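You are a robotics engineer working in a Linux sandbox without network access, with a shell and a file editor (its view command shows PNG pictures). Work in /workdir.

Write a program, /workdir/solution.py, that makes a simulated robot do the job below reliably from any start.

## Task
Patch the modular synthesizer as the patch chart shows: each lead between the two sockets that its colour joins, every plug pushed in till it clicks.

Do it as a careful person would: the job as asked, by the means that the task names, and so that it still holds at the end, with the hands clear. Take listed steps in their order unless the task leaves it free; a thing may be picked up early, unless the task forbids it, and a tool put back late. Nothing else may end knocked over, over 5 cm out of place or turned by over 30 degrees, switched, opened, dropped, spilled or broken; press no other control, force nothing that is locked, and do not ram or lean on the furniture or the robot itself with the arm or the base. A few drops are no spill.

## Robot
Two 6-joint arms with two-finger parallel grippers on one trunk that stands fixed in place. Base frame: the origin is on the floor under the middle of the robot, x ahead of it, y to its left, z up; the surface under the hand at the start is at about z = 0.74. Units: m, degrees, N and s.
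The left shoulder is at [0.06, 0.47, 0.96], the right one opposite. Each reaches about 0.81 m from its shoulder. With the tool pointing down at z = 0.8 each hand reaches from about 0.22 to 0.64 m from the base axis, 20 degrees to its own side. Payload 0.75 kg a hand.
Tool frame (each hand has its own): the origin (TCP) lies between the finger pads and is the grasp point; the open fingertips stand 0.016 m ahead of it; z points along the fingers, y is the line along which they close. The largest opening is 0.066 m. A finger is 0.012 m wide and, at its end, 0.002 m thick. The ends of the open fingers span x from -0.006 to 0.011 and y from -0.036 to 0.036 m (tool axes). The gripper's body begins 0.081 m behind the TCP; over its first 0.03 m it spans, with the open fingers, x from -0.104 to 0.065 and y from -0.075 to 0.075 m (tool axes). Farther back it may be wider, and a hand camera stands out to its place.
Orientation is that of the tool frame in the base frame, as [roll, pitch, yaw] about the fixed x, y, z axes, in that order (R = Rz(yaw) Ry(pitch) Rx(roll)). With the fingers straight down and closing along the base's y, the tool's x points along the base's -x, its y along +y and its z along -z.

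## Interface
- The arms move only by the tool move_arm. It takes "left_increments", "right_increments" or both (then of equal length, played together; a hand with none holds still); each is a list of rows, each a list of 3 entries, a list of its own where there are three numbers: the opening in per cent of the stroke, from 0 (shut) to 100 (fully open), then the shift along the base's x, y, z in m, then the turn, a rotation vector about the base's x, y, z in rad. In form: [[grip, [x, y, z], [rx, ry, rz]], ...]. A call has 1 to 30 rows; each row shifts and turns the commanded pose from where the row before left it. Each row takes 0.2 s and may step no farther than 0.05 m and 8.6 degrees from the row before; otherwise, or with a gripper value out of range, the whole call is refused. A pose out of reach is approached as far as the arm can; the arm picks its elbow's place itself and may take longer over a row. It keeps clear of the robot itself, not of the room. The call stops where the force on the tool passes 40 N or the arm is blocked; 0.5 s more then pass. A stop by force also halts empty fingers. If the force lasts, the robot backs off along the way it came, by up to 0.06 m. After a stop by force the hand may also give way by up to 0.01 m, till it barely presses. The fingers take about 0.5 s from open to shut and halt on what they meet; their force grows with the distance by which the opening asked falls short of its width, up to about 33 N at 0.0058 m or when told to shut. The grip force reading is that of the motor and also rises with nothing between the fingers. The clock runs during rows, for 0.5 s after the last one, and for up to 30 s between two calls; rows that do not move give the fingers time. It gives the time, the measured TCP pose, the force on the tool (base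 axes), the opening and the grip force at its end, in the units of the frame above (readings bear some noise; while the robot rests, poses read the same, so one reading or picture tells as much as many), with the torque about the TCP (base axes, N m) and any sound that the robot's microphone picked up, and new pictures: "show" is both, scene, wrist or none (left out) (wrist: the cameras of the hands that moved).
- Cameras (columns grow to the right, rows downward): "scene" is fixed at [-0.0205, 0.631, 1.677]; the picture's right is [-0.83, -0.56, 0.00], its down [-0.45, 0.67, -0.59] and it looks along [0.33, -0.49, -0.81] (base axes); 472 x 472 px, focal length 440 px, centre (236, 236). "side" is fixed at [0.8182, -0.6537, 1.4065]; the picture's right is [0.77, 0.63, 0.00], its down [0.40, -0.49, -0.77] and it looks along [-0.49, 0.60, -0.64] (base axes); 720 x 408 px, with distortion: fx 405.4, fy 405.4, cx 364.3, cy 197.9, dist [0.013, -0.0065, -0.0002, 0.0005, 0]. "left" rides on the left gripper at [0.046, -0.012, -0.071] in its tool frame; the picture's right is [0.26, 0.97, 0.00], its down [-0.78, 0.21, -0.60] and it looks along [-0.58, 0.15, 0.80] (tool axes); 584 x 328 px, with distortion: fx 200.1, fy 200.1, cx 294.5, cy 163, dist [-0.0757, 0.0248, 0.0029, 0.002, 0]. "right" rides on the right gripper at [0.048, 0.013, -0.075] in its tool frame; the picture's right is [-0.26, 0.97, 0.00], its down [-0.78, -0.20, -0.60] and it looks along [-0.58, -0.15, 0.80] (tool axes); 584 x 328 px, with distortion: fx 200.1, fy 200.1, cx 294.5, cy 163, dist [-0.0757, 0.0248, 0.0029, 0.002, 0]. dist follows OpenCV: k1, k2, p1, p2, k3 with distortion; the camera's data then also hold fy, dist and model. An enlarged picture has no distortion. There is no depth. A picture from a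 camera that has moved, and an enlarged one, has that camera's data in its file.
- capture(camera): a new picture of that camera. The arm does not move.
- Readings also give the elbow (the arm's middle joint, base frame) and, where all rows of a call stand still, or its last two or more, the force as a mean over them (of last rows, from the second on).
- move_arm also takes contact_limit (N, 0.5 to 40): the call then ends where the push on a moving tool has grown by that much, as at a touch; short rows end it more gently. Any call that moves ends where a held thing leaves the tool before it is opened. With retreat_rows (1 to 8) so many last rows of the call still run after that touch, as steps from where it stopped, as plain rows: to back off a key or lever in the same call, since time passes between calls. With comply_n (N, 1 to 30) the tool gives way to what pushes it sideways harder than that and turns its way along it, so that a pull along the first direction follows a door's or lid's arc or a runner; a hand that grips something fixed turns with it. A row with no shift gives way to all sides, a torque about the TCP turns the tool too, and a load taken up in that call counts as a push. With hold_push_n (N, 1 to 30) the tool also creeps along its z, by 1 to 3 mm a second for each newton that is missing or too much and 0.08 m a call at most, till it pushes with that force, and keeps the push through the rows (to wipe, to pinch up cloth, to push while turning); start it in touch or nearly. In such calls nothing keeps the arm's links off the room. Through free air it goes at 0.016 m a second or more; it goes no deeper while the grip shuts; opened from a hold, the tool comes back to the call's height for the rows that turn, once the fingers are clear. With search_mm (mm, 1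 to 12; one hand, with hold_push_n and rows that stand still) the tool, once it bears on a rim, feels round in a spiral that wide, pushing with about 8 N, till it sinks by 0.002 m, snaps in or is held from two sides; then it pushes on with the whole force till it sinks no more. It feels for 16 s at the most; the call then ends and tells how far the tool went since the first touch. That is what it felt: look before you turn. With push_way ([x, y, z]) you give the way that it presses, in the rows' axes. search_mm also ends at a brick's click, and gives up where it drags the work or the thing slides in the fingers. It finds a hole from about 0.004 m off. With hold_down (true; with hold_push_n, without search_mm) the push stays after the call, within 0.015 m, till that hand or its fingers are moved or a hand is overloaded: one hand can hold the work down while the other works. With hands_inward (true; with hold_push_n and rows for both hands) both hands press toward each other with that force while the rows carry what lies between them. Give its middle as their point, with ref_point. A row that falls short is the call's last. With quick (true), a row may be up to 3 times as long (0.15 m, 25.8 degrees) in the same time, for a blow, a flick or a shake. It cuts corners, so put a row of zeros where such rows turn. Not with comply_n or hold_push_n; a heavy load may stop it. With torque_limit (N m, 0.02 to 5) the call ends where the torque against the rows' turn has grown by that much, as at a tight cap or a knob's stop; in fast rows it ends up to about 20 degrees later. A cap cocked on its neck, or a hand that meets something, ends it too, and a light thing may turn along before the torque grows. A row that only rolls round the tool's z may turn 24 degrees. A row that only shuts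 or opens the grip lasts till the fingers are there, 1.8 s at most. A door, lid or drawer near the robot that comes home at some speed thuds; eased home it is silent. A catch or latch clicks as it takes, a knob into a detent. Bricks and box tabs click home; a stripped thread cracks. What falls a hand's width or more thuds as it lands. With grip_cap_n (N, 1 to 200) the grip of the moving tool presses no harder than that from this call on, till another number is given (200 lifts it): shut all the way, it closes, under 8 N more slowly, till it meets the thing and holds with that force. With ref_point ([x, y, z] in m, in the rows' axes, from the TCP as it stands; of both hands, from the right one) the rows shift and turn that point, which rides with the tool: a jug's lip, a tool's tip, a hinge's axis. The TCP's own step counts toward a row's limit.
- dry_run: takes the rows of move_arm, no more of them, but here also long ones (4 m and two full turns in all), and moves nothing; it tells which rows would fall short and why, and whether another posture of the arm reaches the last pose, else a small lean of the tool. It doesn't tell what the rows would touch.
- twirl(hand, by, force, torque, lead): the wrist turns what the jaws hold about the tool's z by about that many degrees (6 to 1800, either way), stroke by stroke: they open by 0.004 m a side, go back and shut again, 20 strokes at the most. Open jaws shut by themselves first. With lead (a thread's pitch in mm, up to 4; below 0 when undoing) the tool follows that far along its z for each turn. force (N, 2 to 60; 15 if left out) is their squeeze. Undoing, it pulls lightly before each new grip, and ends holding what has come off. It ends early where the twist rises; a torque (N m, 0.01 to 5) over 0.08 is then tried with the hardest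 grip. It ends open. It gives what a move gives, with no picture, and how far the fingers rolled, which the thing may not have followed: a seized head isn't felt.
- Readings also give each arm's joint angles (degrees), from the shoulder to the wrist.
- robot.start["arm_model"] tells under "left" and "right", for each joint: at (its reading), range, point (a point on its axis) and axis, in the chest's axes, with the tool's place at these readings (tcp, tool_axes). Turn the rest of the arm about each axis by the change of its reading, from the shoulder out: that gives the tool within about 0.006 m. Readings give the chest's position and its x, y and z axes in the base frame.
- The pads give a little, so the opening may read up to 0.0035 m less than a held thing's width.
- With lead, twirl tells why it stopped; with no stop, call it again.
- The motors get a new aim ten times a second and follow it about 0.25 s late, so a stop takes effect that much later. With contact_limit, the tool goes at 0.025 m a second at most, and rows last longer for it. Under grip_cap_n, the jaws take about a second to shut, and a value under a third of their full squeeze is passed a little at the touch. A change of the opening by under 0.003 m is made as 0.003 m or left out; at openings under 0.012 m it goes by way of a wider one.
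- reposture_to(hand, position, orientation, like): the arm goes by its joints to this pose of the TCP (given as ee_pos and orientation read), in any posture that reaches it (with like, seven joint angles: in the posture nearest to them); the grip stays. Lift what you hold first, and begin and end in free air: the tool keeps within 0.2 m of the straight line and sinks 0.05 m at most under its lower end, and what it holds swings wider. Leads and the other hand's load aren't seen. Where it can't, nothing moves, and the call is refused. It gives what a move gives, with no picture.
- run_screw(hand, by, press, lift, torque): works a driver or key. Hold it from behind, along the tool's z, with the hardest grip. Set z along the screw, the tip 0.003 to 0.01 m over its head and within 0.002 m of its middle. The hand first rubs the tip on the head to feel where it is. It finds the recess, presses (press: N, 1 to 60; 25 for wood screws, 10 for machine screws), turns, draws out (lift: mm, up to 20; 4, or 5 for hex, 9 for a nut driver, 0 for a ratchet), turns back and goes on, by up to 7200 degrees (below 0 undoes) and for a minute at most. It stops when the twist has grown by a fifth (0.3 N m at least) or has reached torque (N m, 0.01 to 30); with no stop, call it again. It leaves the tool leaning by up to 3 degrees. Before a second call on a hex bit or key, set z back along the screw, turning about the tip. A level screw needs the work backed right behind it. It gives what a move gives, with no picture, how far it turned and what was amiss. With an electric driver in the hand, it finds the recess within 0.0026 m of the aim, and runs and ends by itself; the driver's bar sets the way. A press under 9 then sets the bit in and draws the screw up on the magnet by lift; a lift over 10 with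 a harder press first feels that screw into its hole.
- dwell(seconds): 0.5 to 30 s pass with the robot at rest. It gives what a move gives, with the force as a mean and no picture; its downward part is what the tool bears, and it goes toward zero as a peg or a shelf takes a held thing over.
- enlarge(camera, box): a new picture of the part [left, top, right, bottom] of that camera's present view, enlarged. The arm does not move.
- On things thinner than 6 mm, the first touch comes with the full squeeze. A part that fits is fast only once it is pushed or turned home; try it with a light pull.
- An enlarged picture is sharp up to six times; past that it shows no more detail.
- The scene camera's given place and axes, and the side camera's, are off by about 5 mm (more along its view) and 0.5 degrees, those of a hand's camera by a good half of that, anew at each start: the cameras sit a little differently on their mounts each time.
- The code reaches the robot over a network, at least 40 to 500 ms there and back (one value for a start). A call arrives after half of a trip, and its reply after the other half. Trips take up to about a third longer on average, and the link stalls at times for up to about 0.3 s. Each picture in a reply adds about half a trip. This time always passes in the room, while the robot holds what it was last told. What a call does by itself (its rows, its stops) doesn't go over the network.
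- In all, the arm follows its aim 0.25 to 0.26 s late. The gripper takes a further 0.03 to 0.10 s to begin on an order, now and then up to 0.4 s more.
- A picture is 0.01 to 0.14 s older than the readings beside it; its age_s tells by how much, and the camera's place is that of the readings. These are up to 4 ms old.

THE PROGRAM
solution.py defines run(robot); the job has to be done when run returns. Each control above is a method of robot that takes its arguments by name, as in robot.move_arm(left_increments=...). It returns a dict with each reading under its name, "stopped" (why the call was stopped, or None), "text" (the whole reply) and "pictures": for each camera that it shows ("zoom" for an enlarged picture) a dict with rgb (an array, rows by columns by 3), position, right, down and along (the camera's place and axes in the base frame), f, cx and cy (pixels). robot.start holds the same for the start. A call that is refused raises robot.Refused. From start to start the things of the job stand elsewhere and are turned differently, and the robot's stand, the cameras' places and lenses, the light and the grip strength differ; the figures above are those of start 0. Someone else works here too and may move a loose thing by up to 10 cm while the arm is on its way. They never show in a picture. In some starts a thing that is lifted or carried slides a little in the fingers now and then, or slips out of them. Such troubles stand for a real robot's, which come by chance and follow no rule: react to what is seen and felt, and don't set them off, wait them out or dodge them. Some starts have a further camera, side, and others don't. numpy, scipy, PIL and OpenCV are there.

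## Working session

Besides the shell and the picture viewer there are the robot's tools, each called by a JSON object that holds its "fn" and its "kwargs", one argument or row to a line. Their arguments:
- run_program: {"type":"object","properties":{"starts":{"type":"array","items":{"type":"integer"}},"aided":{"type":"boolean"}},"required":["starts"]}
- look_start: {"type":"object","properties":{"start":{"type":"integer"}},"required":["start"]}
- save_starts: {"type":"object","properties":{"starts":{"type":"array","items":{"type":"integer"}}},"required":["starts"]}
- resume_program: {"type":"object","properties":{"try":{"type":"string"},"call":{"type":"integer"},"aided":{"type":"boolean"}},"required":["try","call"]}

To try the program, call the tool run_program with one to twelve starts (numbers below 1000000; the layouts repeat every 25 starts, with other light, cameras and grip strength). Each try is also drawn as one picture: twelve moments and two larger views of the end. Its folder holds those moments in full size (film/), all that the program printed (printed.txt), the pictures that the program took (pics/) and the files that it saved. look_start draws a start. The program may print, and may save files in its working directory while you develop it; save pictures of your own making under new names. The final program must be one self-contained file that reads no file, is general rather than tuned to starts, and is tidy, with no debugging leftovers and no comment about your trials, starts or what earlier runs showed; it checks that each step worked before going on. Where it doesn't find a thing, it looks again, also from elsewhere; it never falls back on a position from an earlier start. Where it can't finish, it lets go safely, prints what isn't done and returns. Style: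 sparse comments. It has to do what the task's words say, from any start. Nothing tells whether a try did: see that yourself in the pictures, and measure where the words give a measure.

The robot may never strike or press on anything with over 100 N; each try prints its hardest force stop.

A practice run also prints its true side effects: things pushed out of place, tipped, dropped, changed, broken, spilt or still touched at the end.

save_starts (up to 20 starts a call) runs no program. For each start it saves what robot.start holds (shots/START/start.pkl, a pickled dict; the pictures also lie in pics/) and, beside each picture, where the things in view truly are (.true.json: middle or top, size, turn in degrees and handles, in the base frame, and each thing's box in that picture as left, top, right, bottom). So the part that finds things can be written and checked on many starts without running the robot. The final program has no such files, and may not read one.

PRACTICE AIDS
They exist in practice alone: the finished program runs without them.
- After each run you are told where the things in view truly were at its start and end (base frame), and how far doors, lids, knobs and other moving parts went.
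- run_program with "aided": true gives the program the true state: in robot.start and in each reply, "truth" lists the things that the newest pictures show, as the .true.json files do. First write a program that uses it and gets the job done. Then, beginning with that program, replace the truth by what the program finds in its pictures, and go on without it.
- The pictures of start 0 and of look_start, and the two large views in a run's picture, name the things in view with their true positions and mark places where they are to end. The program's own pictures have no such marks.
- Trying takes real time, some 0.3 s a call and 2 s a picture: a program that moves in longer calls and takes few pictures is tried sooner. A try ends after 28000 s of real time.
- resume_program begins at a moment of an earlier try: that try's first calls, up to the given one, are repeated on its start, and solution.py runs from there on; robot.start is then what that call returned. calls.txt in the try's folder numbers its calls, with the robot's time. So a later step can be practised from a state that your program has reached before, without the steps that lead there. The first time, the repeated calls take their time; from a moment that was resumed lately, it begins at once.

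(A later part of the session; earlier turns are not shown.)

```bash
cd /workdir; wc -l src/*; cat src/a_base.py src/b_arm.py
```

```text
  199 src/a_base.py
  127 src/b_arm.py
  205 src/c_panel.py
  202 src/d_plug.py
  337 src/e_rig.py
  115 src/f_find.py
  294 src/g_hand.py
  384 src/h_job.py
 1863 total
"""Patch the modular synthesizer as its chart shows.

Both arms are first calibrated against the socket rings. A plug is then picked up by its pin, passed
to the other hand, which takes the barrel from behind, and pushed into its socket till it clicks.
"""
from contextlib import suppress

import cv2
import numpy as np
from scipy import ndimage
from scipy.optimize import least_squares
from scipy.spatial.transform import Rotation

X, Y, Z = np.eye(3)
DEG = np.pi / 180
random = np.random.default_rng(0)


class Failed(Exception):
    pass


class Unreachable(Failed):
    pass


class Stopped(Failed):
    pass


class GiveUp(Exception):
    pass


# ---------------------------------------------------------------- geometry (poses are 4 x 4, batched)

def norm(v):
    return np.linalg.norm(v, axis=-1)


def unit(v):
    return v / np.maximum(norm(v), 1e-12)[..., None]


def dot(a, b):
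    return (a * b).sum(-1)


def over(x):
    return np.maximum(x, 0)


def vec(*parts):
    return np.stack(np.broadcast_arrays(*parts), -1).astype(float)


def pose(position=(0, 0, 0), axes=np.eye(3)):
    position = np.asarray(position, float)
    out = np.zeros(np.broadcast_shapes(position.shape[:-1], axes.shape[:-2]) + (4, 4))
    out[..., :3, :3], out[..., :3, 3], out[..., 3, 3] = axes, position, 1
    return out


def spin(angle, i, j):
    out = pose(np.zeros(np.shape(angle) + (3,)))
    out[..., i, i] = out[..., j, j] = np.cos(angle)
    out[..., j, i], out[..., i, j] = np.sin(angle), -np.sin(angle)
    return out


def rx(angle):
    return spin(angle, 1, 2)


def ry(angle):
    return spin(angle, 2, 0)


def rz(angle):
    return spin(angle, 0, 1)


def place(frame):
    return frame[..., :3, 3]


def axis(frame, i=2):
    return frame[..., :3, i]


def inv(frame):
    axes = np.swapaxes(frame[..., :3, :3], -1, -2)
    return pose(-(axes @ frame[..., :3, 3:])[..., 0], axes)


def apply(frame, points):
    return np.asarray(points) @ np.swapaxes(frame[..., :3, :3], -1, -2) + frame[..., None, :3, 3]


def nudge(six):
    return pose(six[..., :3], Rotation.from_rotvec(six[..., 3:]).as_matrix())


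def between(a, b):
    step = inv(a) @ b
    return np.concatenate([place(step), Rotation.from_matrix(step[..., :3, :3]).as_rotvec()], -1)


def turn_between(a, b):
    return Rotation.from_matrix(b[..., :3, :3] @ np.swapaxes(a[..., :3, :3], -1, -2)).as_rotvec()


def facing(position, direction):
    """A pose with z along the direction and y level."""
    return (pose(position) @ rz(np.arctan2(direction[..., 1], direction[..., 0]))
            @ ry(np.arctan2(norm(direction[..., :2]), direction[..., 2])))


def box_distance(points, low, high):
    out = np.maximum(low - points, points - high)
    return norm(over(out)) + np.minimum(out.max(-1), 0)


def rod_distance(points, a, b):
    share = np.clip((points - a) @ (b - a) / dot(b - a, b - a), 0, 1)
    return norm(points - a - share[..., None] * (b - a))


def minimise(cost, middle, spread, rounds=14, size=300, first=1500):
    """Evolutionary search; cost takes a batch of parameter rows."""
    middle, spread = np.array(middle, float), np.array(spread, float)
    pool = np.vstack([middle, middle + spread * random.uniform(-1, 1, (first, len(middle)))])
    costs = cost(pool)
    for turn in range(rounds):
        keep = np.argsort(costs)[:max(size // (3 + turn), 12)]
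        pool, costs = pool[keep], costs[keep]
        a, b, c = pool[random.integers(len(pool), size=(3, size))]
        young = a + (b - c) * random.uniform(0, 1, (size, 1))
        young += spread * random.normal(size=young.shape) * 0.12 * 0.7 ** turn
        pool, costs = np.vstack([pool, young]), np.concatenate([costs, cost(young)])
    return pool[costs.argmin()], costs.min()


# ---------------------------------------------------------------- pictures

def camera_pose(picture):
    axes = np.stack([picture['right'], picture['down'], picture['along']], 1)
    return pose(picture['position'], Rotation.from_matrix(axes).as_matrix())


def sample(image, pixels):
    flat = np.nan_to_num(pixels, nan=-9).clip(-9, 9999).astype(np.float32).reshape(-1, pixels.shape[-2], 2)
    parts = [cv2.remap(image, part, None, cv2.INTER_LINEAR) for part in np.array_split(flat, len(flat) // 30000 + 1)]
    return np.concatenate(parts).reshape(pixels.shape[:-1] + image.shape[2:])


def blur(image, sigma):
    return cv2.GaussianBlur(image.astype(np.float32), (0, 0), sigma)


def chroma(rgb):
    """log(red / green) + i log(green / blue), with the camera's tone curve taken out."""
    rgb = rgb.astype(np.float32)
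    return np.log((rgb + 4) / (315 - rgb)) @ np.complex64([1, 1j - 1, -1j])


class View:
    def __init__(self, picture, frame, cast=0):
        self.rgb, self.pose, self.cast = np.asarray(picture['rgb']), frame, cast
        self.f = np.array([picture['f'], picture.get('fy', picture['f'])], float)
        self.centre = np.array([picture['cx'], picture['cy']], float)
        self.dist = np.array(picture.get('dist', np.zeros(5)), float)
        self.size = np.array(self.rgb.shape[1::-1])

    def project(self, points, frame=None):
        frame = self.pose if frame is None else frame
        local = (points - place(frame)) @ frame[:3, :3]
        flat = local[..., :2] / np.where(local[..., 2:] > 0.005, local[..., 2:], np.nan)
        if self.dist.any():
            k1, k2, p1, p2, k3 = self.dist
            x, y = flat[..., 0], flat[..., 1]
            r = x * x + y * y
            gain = 1 + r * (k1 + r * (k2 + r * k3)) + 2 * (p1 * y + p2 * x)
            flat = flat * gain[..., None] + r[..., None] * [p2, p1]
        return flat * self.f + self.centre

    def rays(self, pixels):
        flat = (np.reshape(pixels, (-1, 1, 2)) - self.centre) / self.f
        flat = cv2.undistortPointsIter(flat, np.eye(3), self.dist, None, None, (cv2.TERM_CRITERIA_COUNT, 25, 0))
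        return unit(np.c_[flat[:, 0], np.ones(len(flat))] @ self.pose[:3, :3].T)

    def shows(self, points, border=0):
        pixels = self.project(points)
        return ((pixels >= border) & (pixels <= self.size - 1 - border)).all(-1)

    def rectify(self, plane, half, step):
        """The picture laid on the x-y plane of a pose; returns it with each pixel's place in that plane."""
        grid = vec(*np.meshgrid(*(np.arange(-h, h, step) for h in half), indexing='ij'), 0)
        return sample(self.rgb, self.project(apply(plane, grid))), grid


# ---------------------------------------------------------------- the arms

UPPER_ARM, FOREARM, HAND = 0.3059, 0.3, 0.2
STROKE = 0.066
JOINT_LOW = np.array([-120, -60, 22, -150, 16, -166]) * DEG
JOINT_HIGH = np.array([120, 78, 155, 150, 118, 166]) * DEG
JOINT_STOPS = np.array([[-170, -90, 5, -172, 3, -172], [170, 80.5, 164, 172, 124.5, 172]]) * DEG
PLAY = np.array([0.17, 0.62, 0.43, 0.25, 0.1, 0.22]) * DEG
STIFFNESS = np.array([43, 235, 250, 40, 90, 20])

# Balls (x, y, z, radius) that cover the hand; a finger's y counts from its pad.
FINGER_BALLS = np.array([
    [0, 1, 13.5, 2], [7.5, 1, 14, 2], [3.5, 2, 9, 3], [-1, 3, 3, 4], [7, 3, 3, 4], [-3, 5, -5, 5], [7.5, 5.5, -5, 5.5],
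    [-5, 7, -15, 6], [8, 9, -15, 7], [-8, 11, -30, 10], [12, 13, -30, 11], [-16, 14, -52, 14], [14, 16, -50, 15],
    [0, 15, -73, 22]]) / 1000
BODY_BALLS = np.array([
    [0, -56, -94, 27], [0, -20, -94, 27], [0, 20, -94, 27], [0, 56, -94, 27], [-87, 0, -125, 36], [-45, 0, -125, 26],
    [0, 0, -130, 40], [0, 0, -168, 40], [0, 0, -205, 45]]) / 1000
CAMERA_BALL = np.array([53, 13, -87, 14]) / 1000
# The outline of a fingertip as the hand camera sees it.
FINGER_OUTLINE = np.array([[-15, 3.63, -25], [-1.2, -0.17, 15], [8.87, 0.09, 15.6], [14.6, 14.8, -15]]) / 1000


def sag(joints):
    """How far gravity pulls the joints off their command."""
    fore = joints[..., 1] + joints[..., 2]
    lever = np.sin(fore) + 0.3 * (np.sin(fore) * np.cos(joints[..., 4])
                                  + np.cos(fore) * np.cos(joints[..., 3]) * np.sin(joints[..., 4]))
    return vec(0, 0.62 * (1.6 * np.sin(joints[..., 1]) + lever), 0.48 * lever, 0, 0, 0) * DEG


class Arm:
    def __init__(self, start, side):
        self.side, self.sign = side, 1 if side == 'left' else -1
        self.shoulder = np.add(start['chest position'], start['arm_model'][side]['point'][1])
        self.offset = np.zeros(6)
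        self.read(start)
        self.mount = self.given_mount = inv(self.tool) @ camera_pose(start['pictures'][side])
        self.lens = View(start['pictures'][side], self.mount)
        self.command = self.reading - sag(self.joints)
        self.grip, self.cast, self.adrift = STROKE, 0, False
        # The held plug's pose in the tool's frame, and whether the last look failed to confirm it.
        self.hold, self.unsure = None, False

    def read(self, reply):
        axes = Rotation.from_euler('xyz', reply[self.side + '_orientation'], degrees=True).as_matrix()
        self.reading = self.solve(pose(reply[self.side + '_ee_pos'], axes))
        self.opening, self.angles = reply[self.side + '_opening'], reply[self.side + '_joint angles']
        self.wrench = np.r_[reply.get(self.side + '_mean force', reply[self.side + '_force']), reply[self.side + '_torque']]

    @property
    def joints(self):
        return self.reading + self.offset

    @property
    def tool(self):
        return self.forward(self.joints)

    def chain(self, joints):
        q = np.moveaxis(joints, -1, 0)
        elbow = pose(self.shoulder) @ rz(q[0]) @ ry(q[1]) @ pose(UPPER_ARM * Z)
        wrist = elbow @ ry(q[2]) @ pose(FOREARM * Z)
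        return elbow, wrist, wrist @ rz(q[3]) @ ry(q[4]) @ rz(q[5]) @ pose(HAND * Z)

    def forward(self, joints):
        return self.chain(joints)[2]

    def solve(self, tool):
        wrist = place(tool) - HAND * axis(tool) - self.shoulder
        waist = np.arctan2(wrist[..., 1], wrist[..., 0])
        bend = (dot(wrist, wrist) - UPPER_ARM ** 2 - FOREARM ** 2) / (2 * UPPER_ARM * FOREARM)
        elbow = np.arccos(np.clip(bend, -1, 1))
        lift = (np.arctan2(norm(wrist[..., :2]), wrist[..., 2])
                - np.arctan2(FOREARM * np.sin(elbow), UPPER_ARM + FOREARM * np.cos(elbow)))
        w = ry(-lift - elbow) @ rz(-waist) @ tool
        # Out of reach shows as a negative elbow angle.
        return vec(waist, lift, elbow - over(bend - 1), np.arctan2(w[..., 1, 2], w[..., 0, 2]),
                   np.arccos(np.clip(w[..., 2, 2], -1, 1)), np.arctan2(w[..., 2, 1], -w[..., 2, 0]))

    def strain(self, joints):
        """Zero inside the joints' working range."""
        reading = joints - self.offset
        return (over(JOINT_LOW - reading) + over(reading - JOINT_HIGH)).sum(-1)

    def awkward(self, joints):
        """Soft cost of a posture: near a joint's limit or a singularity."""
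        q = joints - self.offset
        return (30 * self.strain(joints) + 3 * over(35 * DEG - q[..., 4]) ** 2 + 3 * over(35 * DEG - q[..., 2]) ** 2
                + 0.1 * q[..., 3] ** 2 + 0.02 * q[..., 5] ** 2)

    def balls(self, joints, opening):
        elbow, wrist, tool = self.chain(joints)
        finger = FINGER_BALLS + [0, opening / 2, 0, 0]
        hand = np.vstack([finger, finger * [1, -1, 1, 1], CAMERA_BALL * [1, -self.sign, 1, 1], BODY_BALLS])
        links = [apply(end, np.outer([0, -0.06, -0.12, -0.18, -0.24], Z)) for end in (wrist, elbow)]
        return np.concatenate([apply(tool, hand[:, :3])] + links, -2), np.r_[hand[:, 3], np.full(10, 0.045)]

    def yielding(self, joints, wrench):
        """How far the command must lie beyond the joints for the tool to exert a force and torque."""
        tool, moved = self.forward(joints), self.forward(joints + 1e-5 * np.eye(6))
        return wrench @ np.c_[place(moved) - place(tool), turn_between(tool, moved)].T / 1e-5 / STIFFNESS

    def commands(self, path, speed):
        """One command a row for a path of true joint angles, allowing for sag and for the play in the joints."""
        readings = np.vstack([self.reading, path - self.offset])
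        lead = self.command - self.reading + sag(self.joints)
        slack = np.clip(lead, -PLAY, PLAY)
        rest = np.clip(lead - slack, -0.3 * PLAY, 0.3 * PLAY)
        commands = [self.command]
        for before, now in zip(readings, readings[1:]):
            way = np.clip((now - before) / (0.03 * DEG), -1, 1)
            slack = np.where(way * slack > 0.7 * PLAY * abs(way), slack,
                             slack + abs(way) * (0.8 * PLAY * np.sign(way) - slack))
            commands.append(now - sag(now + self.offset) + slack + rest)
        commands = np.array(commands)
        poses = self.forward(commands)
        steps = between(poses[:-1], poses[1:])
        clock = np.r_[0, np.cumsum(np.maximum(norm(steps[:, :3]) / (0.2 * speed), norm(steps[:, 3:]) / 0.125))]
        ticks = np.linspace(0, clock[-1], int(clock[-1] * 1.1) + 2)[1:]
        return vec(*(np.interp(np.r_[ticks, clock[-1]], clock, joint) for joint in commands.T))

    def rows(self, commands):
        poses = self.forward(np.vstack([self.command, commands]))
        return [[float(100 * self.grip / STROKE), shift.tolist(), turn.tolist()]
                for shift, turn in zip(np.diff(place(poses), axis=0), turn_between(poses[:-1], poses[1:]))]
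```

```bash
cd /workdir; cat src/h_job.py
```

```text
# ---------------------------------------------------------------- the job

# Rising pushes on a plug, with the fingers on its barrel and behind it.
BARREL_FORCES, SHOULDER_FORCES = (7, 12, 17, 20, 23, 25), (6, 14, 20, 25, 29, 32)
MOST_TROUBLES, MOST_TIME = 6, 2400


def shoulder_hold(angle):
    """The fingers shut on the boot, their tips against the back of the barrel."""
    return pose([0.0075, 0, 0.0163]) @ ry(angle) @ pose(0.0183 * Z)


def behind_hold(angle):
    return grasp(angle, BARREL_GRIP, 0.004)


def backed(tool, height):
    """A pose on the way between a socket and the free space over the cables."""
    return pose(0.45 * height * Z) @ tool @ pose(-0.6 * height * Z)


def depth(key):
    """Sockets that are far from the robot and from the panel's sides come first, so that no hand reaches over plugs."""
    return SOCKETS[key][0] - 0.8 * abs(SOCKETS[key][1])


class Job(Handler):
    def __init__(self, robot):
        super().__init__(robot)
        self.patch, self.mate_sought = {}, False
        # The sockets whose plugs have not clicked, with the number of further pushes that they got.
        self.unclicked = {}

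    def plan_insert(self, arm, key, holds=behind_hold):
        """Cost, tool's pose and grip angle for a plug that is home; holds gives the grip for an angle."""
        ring = place(self.seat(key)) - BARREL_END * Z
        others = np.array([place(self.seat(each)) + z * Z for each in self.seated if each != key for z in (0, 0.02, 0.04)] + [Z]) - ring

        def tools(x):
            return self.seat(key) @ rz(x[..., 0]) @ inv(holds(x[..., 1]))

        def cost(x):
            tool = tools(x)
            q, before = arm.solve(tool), arm.solve(backed(tool, 0.19))
            gap = self.clearance(self.body(arm, q, 0.024), without=key)
            sight = unit(place(tool @ arm.mount) + 0.044 * Z - ring)[..., None, :]
            blocked = over(0.018 - np.where(dot(others, sight) > 0, norm(np.cross(others, sight)), 1)).max(-1)
            spare = arm.strain(arm.solve(tools(x - [0, 5 * DEG])))
            return (arm.awkward(q) + arm.awkward(before) + 8 * spare + 300 * over(0.004 - gap) + 40 * blocked
                    + 8 * (x[..., 1] - 25 * DEG) ** 2 + 30 * over(abs(x[..., 1] - 30 * DEG) - 13 * DEG))

        best, value = minimise(cost, [0, 33 * DEG], [np.pi, 15 * DEG], rounds=8, size=100, first=500)
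        note('insert plan', arm.side, key, best / DEG, value, arm.solve(tools(best)) / DEG) #dev
        return value, tools(best), grip_angle(holds(best[1]))

    def stand_by(self, arm, key, tool):
        """Brings the second plug of a lead within its reach of the socket, out of the other hand's way."""
        other, socket = self.other(arm), boot(self.seat(key))
        bodies = [self.body(other, other.solve(backed(tool, height)), 0.03, other.hold) for height in (0, 0.1, 0.19)]
        self.travel(arm, self.plan_carry(arm, socket + [-0.04, 0.2 * arm.sign, 0.15], more=lambda plugs, body: (
            sum(100 * over(0.05 - apart(body, each)) for each in bodies)
            + 60 * over(norm(boot(plugs) - socket) - LEASH + 0.02))))

    def line_up(self, arm, key):
        """The tool's pose with its plug home in the socket, from a picture of both; also the ring's pose and the picture."""
        ring = self.panel @ pose(SOCKETS[key])
        view = self.inspect(arm, [place(ring)])
        if not from_behind(arm.hold):
            raise Failed('the plug has slipped in the fingers')
        seen, share = centre_ring(view, ring, arm.tool @ arm.hold)
        note('ring', place(inv(ring) @ seen) * 1000, share, 'tip', apply(inv(seen), ends(arm.tool @ arm.hold))[1] * 1000) #dev
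        ring = seen if share > 0.3 else ring
        return nearest_roll(ring @ pose(BARREL_END * Z) @ ry(np.pi), arm.hold, arm.tool), ring, view

    def press(self, arm, home, force, sway, advance=0.003):
        """Pushes straight down while rocking the plug, so that no side load jams it; gives the way left to home."""
        height = place(arm.tool - home)[2] - advance
        joints = arm.solve(pose(height * Z) @ home)
        friction = 0.8 * PLAY * np.sign(arm.solve(pose((height - 0.004) * Z) @ home) - joints) * [0, 1, 1, 0, 0, 0]
        turn, radius = np.arange(12) * np.pi / 4, sway * np.array([0.4, 0.8, 1, 1, 1, 1, 0.8, 0.6, 0.5, 0.4, 0.2, 0])
        commands = joints - arm.offset - sag(joints) + friction + arm.yielding(
            joints, vec(radius * np.cos(turn), radius * np.sin(turn), -force, 0, 0, 0))
        commands += np.outer(over(1 - np.arange(1, 13) / 3), arm.command - commands[-1])
        self.drive(arm, commands)
        note('press', force, (place(arm.tool) - place(home)) * 1000, arm.wrench[:3], self.clicks) #dev
        return place(arm.tool - home)[2]

    def lower(self, arm, home, aside, height):
        """Sets the tip of the pin to a height over its ring."""
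        self.glide(arm, pose(aside + (PIN_LENGTH + 0.006) * Z) @ home, 0.04)
        self.settle(arm, pose(aside + (PIN_LENGTH + 0.005) * Z) @ home, 0.0018)
        self.glide(arm, pose(aside + (PIN_LENGTH + height) * Z) @ home, 0.02)

    def sweep(self, arm, home, across, offset, stroke):
        """Shoves a cable off the ring with the pin, lest the barrel pinch it."""
        strokes = np.linspace(0, stroke, 12)
        tools = pose(np.outer(strokes, across) + (PIN_LENGTH + 0.006) * Z) @ home
        free = self.clearance(self.body(arm, arm.solve(tools), hold=arm.hold)) > 0.001
        stroke = strokes[np.r_[free[1:], False].argmin()]
        note('sweep', across, offset * 1000, stroke * 1000) #dev
        self.lower(arm, home, (offset - 0.0075) * across, 0.0003)
        self.glide(arm, pose(stroke * across + (PIN_LENGTH + 0.0003) * Z) @ home, 0.02)
        self.glide(arm, pose(0.014 * Z) @ arm.tool, 0.04)
        self.glide(arm, pose((PIN_LENGTH + 0.014) * Z) @ home, 0.04)

    def enter(self, arm, key):
        """Sets the pin into the socket; gives the tool's pose with the plug home."""
        error, strokes = np.zeros(3), [0.035, 0.025, 0.017]
        for _ in range(8):
            home, ring, view = self.line_up(arm, key)
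            above = pose((PIN_LENGTH + 0.014) * Z - error) @ home
            if norm(ends(arm.tool @ arm.hold) - ends(above @ arm.hold)).max() > 0.007:
                self.glide(arm, above, 0.04)
                home, ring, view = self.line_up(arm, key)
            home = pose(-error) @ home
            cable = cable_on(view, ring, arm.tool @ arm.hold)
            if cable and strokes:
                self.sweep(arm, home, *cable, strokes.pop())
                continue
            self.lower(arm, home, 0, -0.003)
            left = place(arm.tool - home)[2]
            note('down', (place(arm.tool) - place(home)) * 1000, arm.wrench[:3]) #dev
            for _ in range(3):
                before, left = left, self.press(arm, home, 2.5, 2, 0.004)
                if left < PIN_LENGTH - 0.006 or before - left < 0.001:
                    break
            if left < PIN_LENGTH - 0.006:
                return home
            # The tip rests on the ring, which tells its distance from the camera better than a picture does.
            self.relax(arm)
            _, ring, view = self.line_up(arm, key)
            sight = ends(arm.tool @ arm.hold)[1] + PIN_RADIUS * Z - place(view.pose)
            error = sight * ((place(ring) + PIN_RADIUS * Z - place(view.pose))[2] / sight[2] - 1)
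            note('stalled', error * 1000) #dev
            error *= norm(error) < 0.004
            self.glide(arm, pose(0.014 * Z) @ arm.tool, 0.04)
        raise Failed('the pin did not find its socket')

    def withdraw(self, arm):
        """Draws the open hand out from among the cables; it leans over to shed one that hangs on it."""
        start = arm.tool
        for lean in (0, 45 * DEG, -45 * DEG):
            if lean:
                self.glide(arm, backed(start, 0.03) @ rx(lean))
            if self.guarded(arm, backed(start, 0.14) @ rx(lean)):
                return
        raise GiveUp('a cable is caught on the %s hand' % arm.side)

    def push_home(self, arm, key, home, forces):
        clicks, left = self.clicks, np.inf
        try:
            for force in forces + 3 * forces[-1:]:
                before, left = left, self.press(arm, home, force, 4)
                if self.clicks > clicks or left < -0.005 or force == forces[-1] and before - left < 0.0007:
                    break
            low = place(arm.tool)[2] #dev
            self.relax(arm)
            note('rebound', (place(arm.tool)[2] - low) * 1000, force) #dev
        finally:
            if self.clicks > clicks:
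                del self.unclicked[key]
            self.let_go(arm)
            self.withdraw(arm)
        snap(self, place(self.panel) + [-0.05, 0, 0.05], 0.3) #dev

    def approach(self, arm, tool):
        """Goes to the free space over a socket; false if the synthesizer turns out to have moved."""
        above = arm.solve(backed(tool, 0.145))
        if self.panel_moved(arm, self.view(arm, self.travel(arm, above, show='wrist'))):
            return False
        if abs(above - arm.joints).max() > 0.1:
            self.travel(arm, above)
        return True

    def insert(self, arm, key):
        tool = self.plan_insert(arm, key, lambda _: arm.hold)[1]
        if self.other(arm).hold is None:
            self.park(self.other(arm))
        else:
            self.stand_by(self.other(arm), key, tool)
        if not self.approach(arm, tool):
            return
        self.inspect(arm)
        if from_behind(arm.hold):
            self.glide(arm, pose((PIN_LENGTH + 0.014) * Z) @ nearest_roll(self.seat(key), arm.hold, tool))
            checkpoint(self) #dev
            home = self.enter(arm, key)
            self.seated[key], self.unclicked[key] = self.colour, 0
            self.push_home(arm, key, home, BARREL_FORCES)

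    def standing_plug(self, arm, key):
        """How far a plug stands out of its socket, with the picture's score."""
        view, seat = self.zoom(arm, ends(self.seat(key)), 0.025), self.seat(key)
        plug, score = fit_plug(view, self.seated[key], near(seat @ pose(-0.008 * Z)), [0.002, 0.002, 0.03, 0.05, 0.05], True)
        note('stands', key, place(inv(seat) @ plug) * 1000, score) #dev
        return place(plug - seat)[2], score

    def unseat(self, key):
        self.hints[self.seated.pop(key)].append(place(self.seat(key)))
        self.unclicked.pop(key, None)

    def mend(self, key):
        """Pushes on the back of a plug that has not clicked; if that was in vain before, draws it out to begin anew."""
        holds = behind_hold if self.unclicked[key] else shoulder_hold
        plans = [(self.plan_insert(arm, key, holds), arm) for arm in self.arms if arm.hold is None]
        (_, home, _), arm = min(plans, key=lambda plan: plan[0][0])
        if self.other(arm).hold is None:
            self.park(self.other(arm))
        arm.grip = 0.03
        if not self.approach(arm, home):
            return
        self.glide(arm, backed(home, 0.055))
        height, score = self.standing_plug(arm, key)
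        if score < 0.7 or height > PIN_LENGTH - 0.002:
            self.unseat(key)
            raise Failed('the plug does not stand in its socket')
        on_plug = pose((max(height, 0) + 0.003 * (holds is shoulder_hold)) * Z) @ home
        self.glide(arm, on_plug, 0.04)
        self.settle(arm, on_plug, 0.0015)
        if holds is shoulder_hold:
            self.set_grip(arm, 0)
            note('on boot', arm.opening * 1000) #dev
            self.unclicked[key] += 1
            return self.push_home(arm, key, home, SHOULDER_FORCES)
        self.take(arm, pose(max(height, 0) * Z) @ self.seat(key))
        self.unseat(key)
        self.glide(arm, pose((PIN_LENGTH + 0.014) * Z) @ arm.tool, 0.03)
        raise Failed('the plug did not click')

    def choose(self, keys, handy):
        """The plan, arm and socket to go on with; handy is the arm that can get the plug soonest."""
        plans = [(self.plan_insert(arm, key), arm, key) for key in keys for arm in self.arms]
        return min(plans, key=lambda plan: plan[0][0] + (plan[1] is not handy) - 5 * depth(plan[2]))

    def fetch(self, arms, keys, views):
        """Picks up a loose plug: by its pin for the other arm, by its barrel if it has to come back to this one."""
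        plugs, view = self.find(arms, views)
        choices = [(self.plan_pick(arm, plug, clutter=self.clutter(view, plug))[0] + norm(place(plug) - arm.shoulder), arm, plug)
                   for arm in arms for plug in plugs]
        _, arm, plug = min(choices, key=lambda choice: choice[0])
        if self.other(arm).hold is None:
            self.park(self.other(arm))
        self.pick(arm, plug, self.choose(keys, self.other(arm))[1] is not arm)
        if self.other_end(arm) is None:
            self.mate_sought = False
            self.hoist(arm, view)
        else:
            self.travel(arm, self.plan_carry(arm, np.r_[boot(arm.tool @ arm.hold)[:2], self.table + 0.22]), 0.1)
            self.inspect(arm)

    def step(self, keys):
        """Takes the lead in work one move nearer to its open sockets."""
        holders = sorted((arm for arm in self.arms if arm.hold is not None), key=lambda arm: not from_behind(arm.hold))
        if not holders:
            return self.fetch(self.arms, keys, 14)
        holder, other = holders[0], self.other(holders[0])
        if from_behind(holder.hold):
            values = {key: self.plan_insert(holder, key, lambda _: holder.hold)[0] for key in keys}
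            key = min(keys, key=lambda key: values[key] - 5 * depth(key))
            if values[key] < 4:
                # The second plug is picked up before the first goes in and drags it out of reach.
                handy = any(other.sign * (hint - place(self.panel))[1] > 0 for hint in self.hints[self.colour])
                if len(keys) > 1 and other.hold is None and handy and not self.mate_sought:
                    self.mate_sought = True
                    return self.fetch([other], [each for each in keys if each != key], 6)
                return self.insert(holder, key)
        (_, _, angle), arm, _ = self.choose(keys, other if by_pin(holder.hold) else holder)
        if other.hold is not None:
            self.put_down(other)
        elif arm is other and by_pin(holder.hold):
            self.hand_over(holder, behind_hold(angle))
        elif arm is holder and not by_pin(holder.hold):
            self.hand_over(holder, grasp(-80 * DEG, PIN_GRIP + 0.001, 0.008))
        else:
            self.put_down(holder)

    def recover(self, start_over):
        """Gets the hands out of contact, and empties those whose grip is in doubt."""
        self.call('dwell', seconds=0.5)
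        for arm in self.arms:
            if arm.hold is not None and arm.opening < 0.0015:
                arm.hold = None
                self.hints[self.colour].append(place(arm.tool))
            if arm.hold is None and arm.grip < 0.01:
                self.set_grip(arm, 0.026)
            with suppress(Unreachable):
                if self.clearance(self.standing(arm)) < 0.02:
                    self.glide(arm, pose(0.04 * Z) @ arm.tool)
            with suppress(Unreachable):
                if min(self.clearance(self.standing(arm)) - 0.02, self.headroom(self.standing(arm))) < 0:
                    self.glide(arm, backed(arm.tool, 0.09), 0.05)
        for arm in self.arms:
            if arm.hold is not None and (start_over or arm.unsure):
                self.put_down(arm)

    def patch_lead(self, colour):
        self.colour, self.mate_sought, troubles, pending = colour, False, 0, False
        for _ in range(24):
            if self.time > MOST_TIME:
                raise GiveUp('it takes too long')
            keys = [key for key in self.patch[colour] if key not in self.seated]
            loose = [key for key in self.patch[colour] if key in self.unclicked]
            try:
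                if pending:
                    self.recover(troubles % 3 == 0)
                    pending = False
                if troubles >= MOST_TROUBLES or not keys + loose:
                    break
                checkpoint(self) #dev
                self.mend(loose[0]) if loose else self.step(keys)
            except Failed as trouble:
                print('%s lead: %s' % (colour, trouble))
                note('TROUBLE', trouble) #dev
                snap(self, place(self.panel), 0.5) #dev
                troubles, pending = troubles + 1, True
                if troubles > MOST_TROUBLES + 1:
                    break
        self.empty_hands()

    def empty_hands(self):
        for arm in self.arms:
            if arm.hold is not None:
                try:
                    self.put_down(arm)
                except Failed:
                    arm.hold = None
                    self.set_grip(arm, 0.026)

    def review(self):
        """Looks whether each plug still stands home in its socket."""
        sightings = {key: (0, 0) for key in self.seated}
        for arm in self.arms:
            self.park(self.other(arm))
            arm.grip, point = STROKE, apply(self.panel, [[-0.02, 0.05 * arm.sign, 0.02]])[0]
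            for swing, tilt in ((0, 40), (-25, 25)):
                azimuth = np.arctan2(*(point - arm.shoulder)[1::-1]) + swing * DEG * arm.sign
                view = self.look(arm, point, 0.25, azimuth=azimuth, tilt=tilt * DEG)
                rings = find_rings(view, self.panel, (0.08, 0.17))
                note('review', [key for key in SOCKETS if len(rings) and norm(rings - SOCKETS[key]).min() < 0.003]) #dev
                for key in [key for key in self.seated if SOCKETS[key][1] * arm.sign > -0.01]:
                    if len(rings) and norm(rings - SOCKETS[key]).min() < 0.003:
                        self.unseat(key)
                    elif sightings[key][0] < 1.2 or sightings[key][1] > 0.0035:
                        sightings[key] = max(sightings[key], self.standing_plug(arm, key)[::-1])
        for key in self.seated:
            if sightings[key][0] > 1.1 and sightings[key][1] > 0.005:
                self.unclicked.setdefault(key, 0)

    def missing(self):
        return [colour for colour, keys in self.patch.items() if any(key not in self.seated or key in self.unclicked for key in keys)]

    def work(self):
        for _ in range(3):
            try:
                self.calibrate()
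                self.patch = self.read_chart()
                break
            except Failed as trouble:
                print('Looking again: %s.' % trouble)
                note('TROUBLE', trouble) #dev
        for _ in range(3):
            for colour in sorted(self.missing(), key=lambda colour: sorted(-depth(key) for key in self.patch[colour])):
                self.patch_lead(colour)
            self.review()
            if not self.missing():
                break

    def finish(self):
        self.empty_hands()
        for arm in self.arms:
            self.park(arm)


def run(robot):
    job = Job(robot)
    for stage in (job.work, job.finish):
        try:
            stage()
        except (Failed, GiveUp) as trouble:
            print('Stopped: %s.' % trouble)
    missing = job.missing() if job.patch else list(COLOURS)
    print('Not patched: %s.' % ', '.join(missing) if missing else 'All leads are patched.')
```

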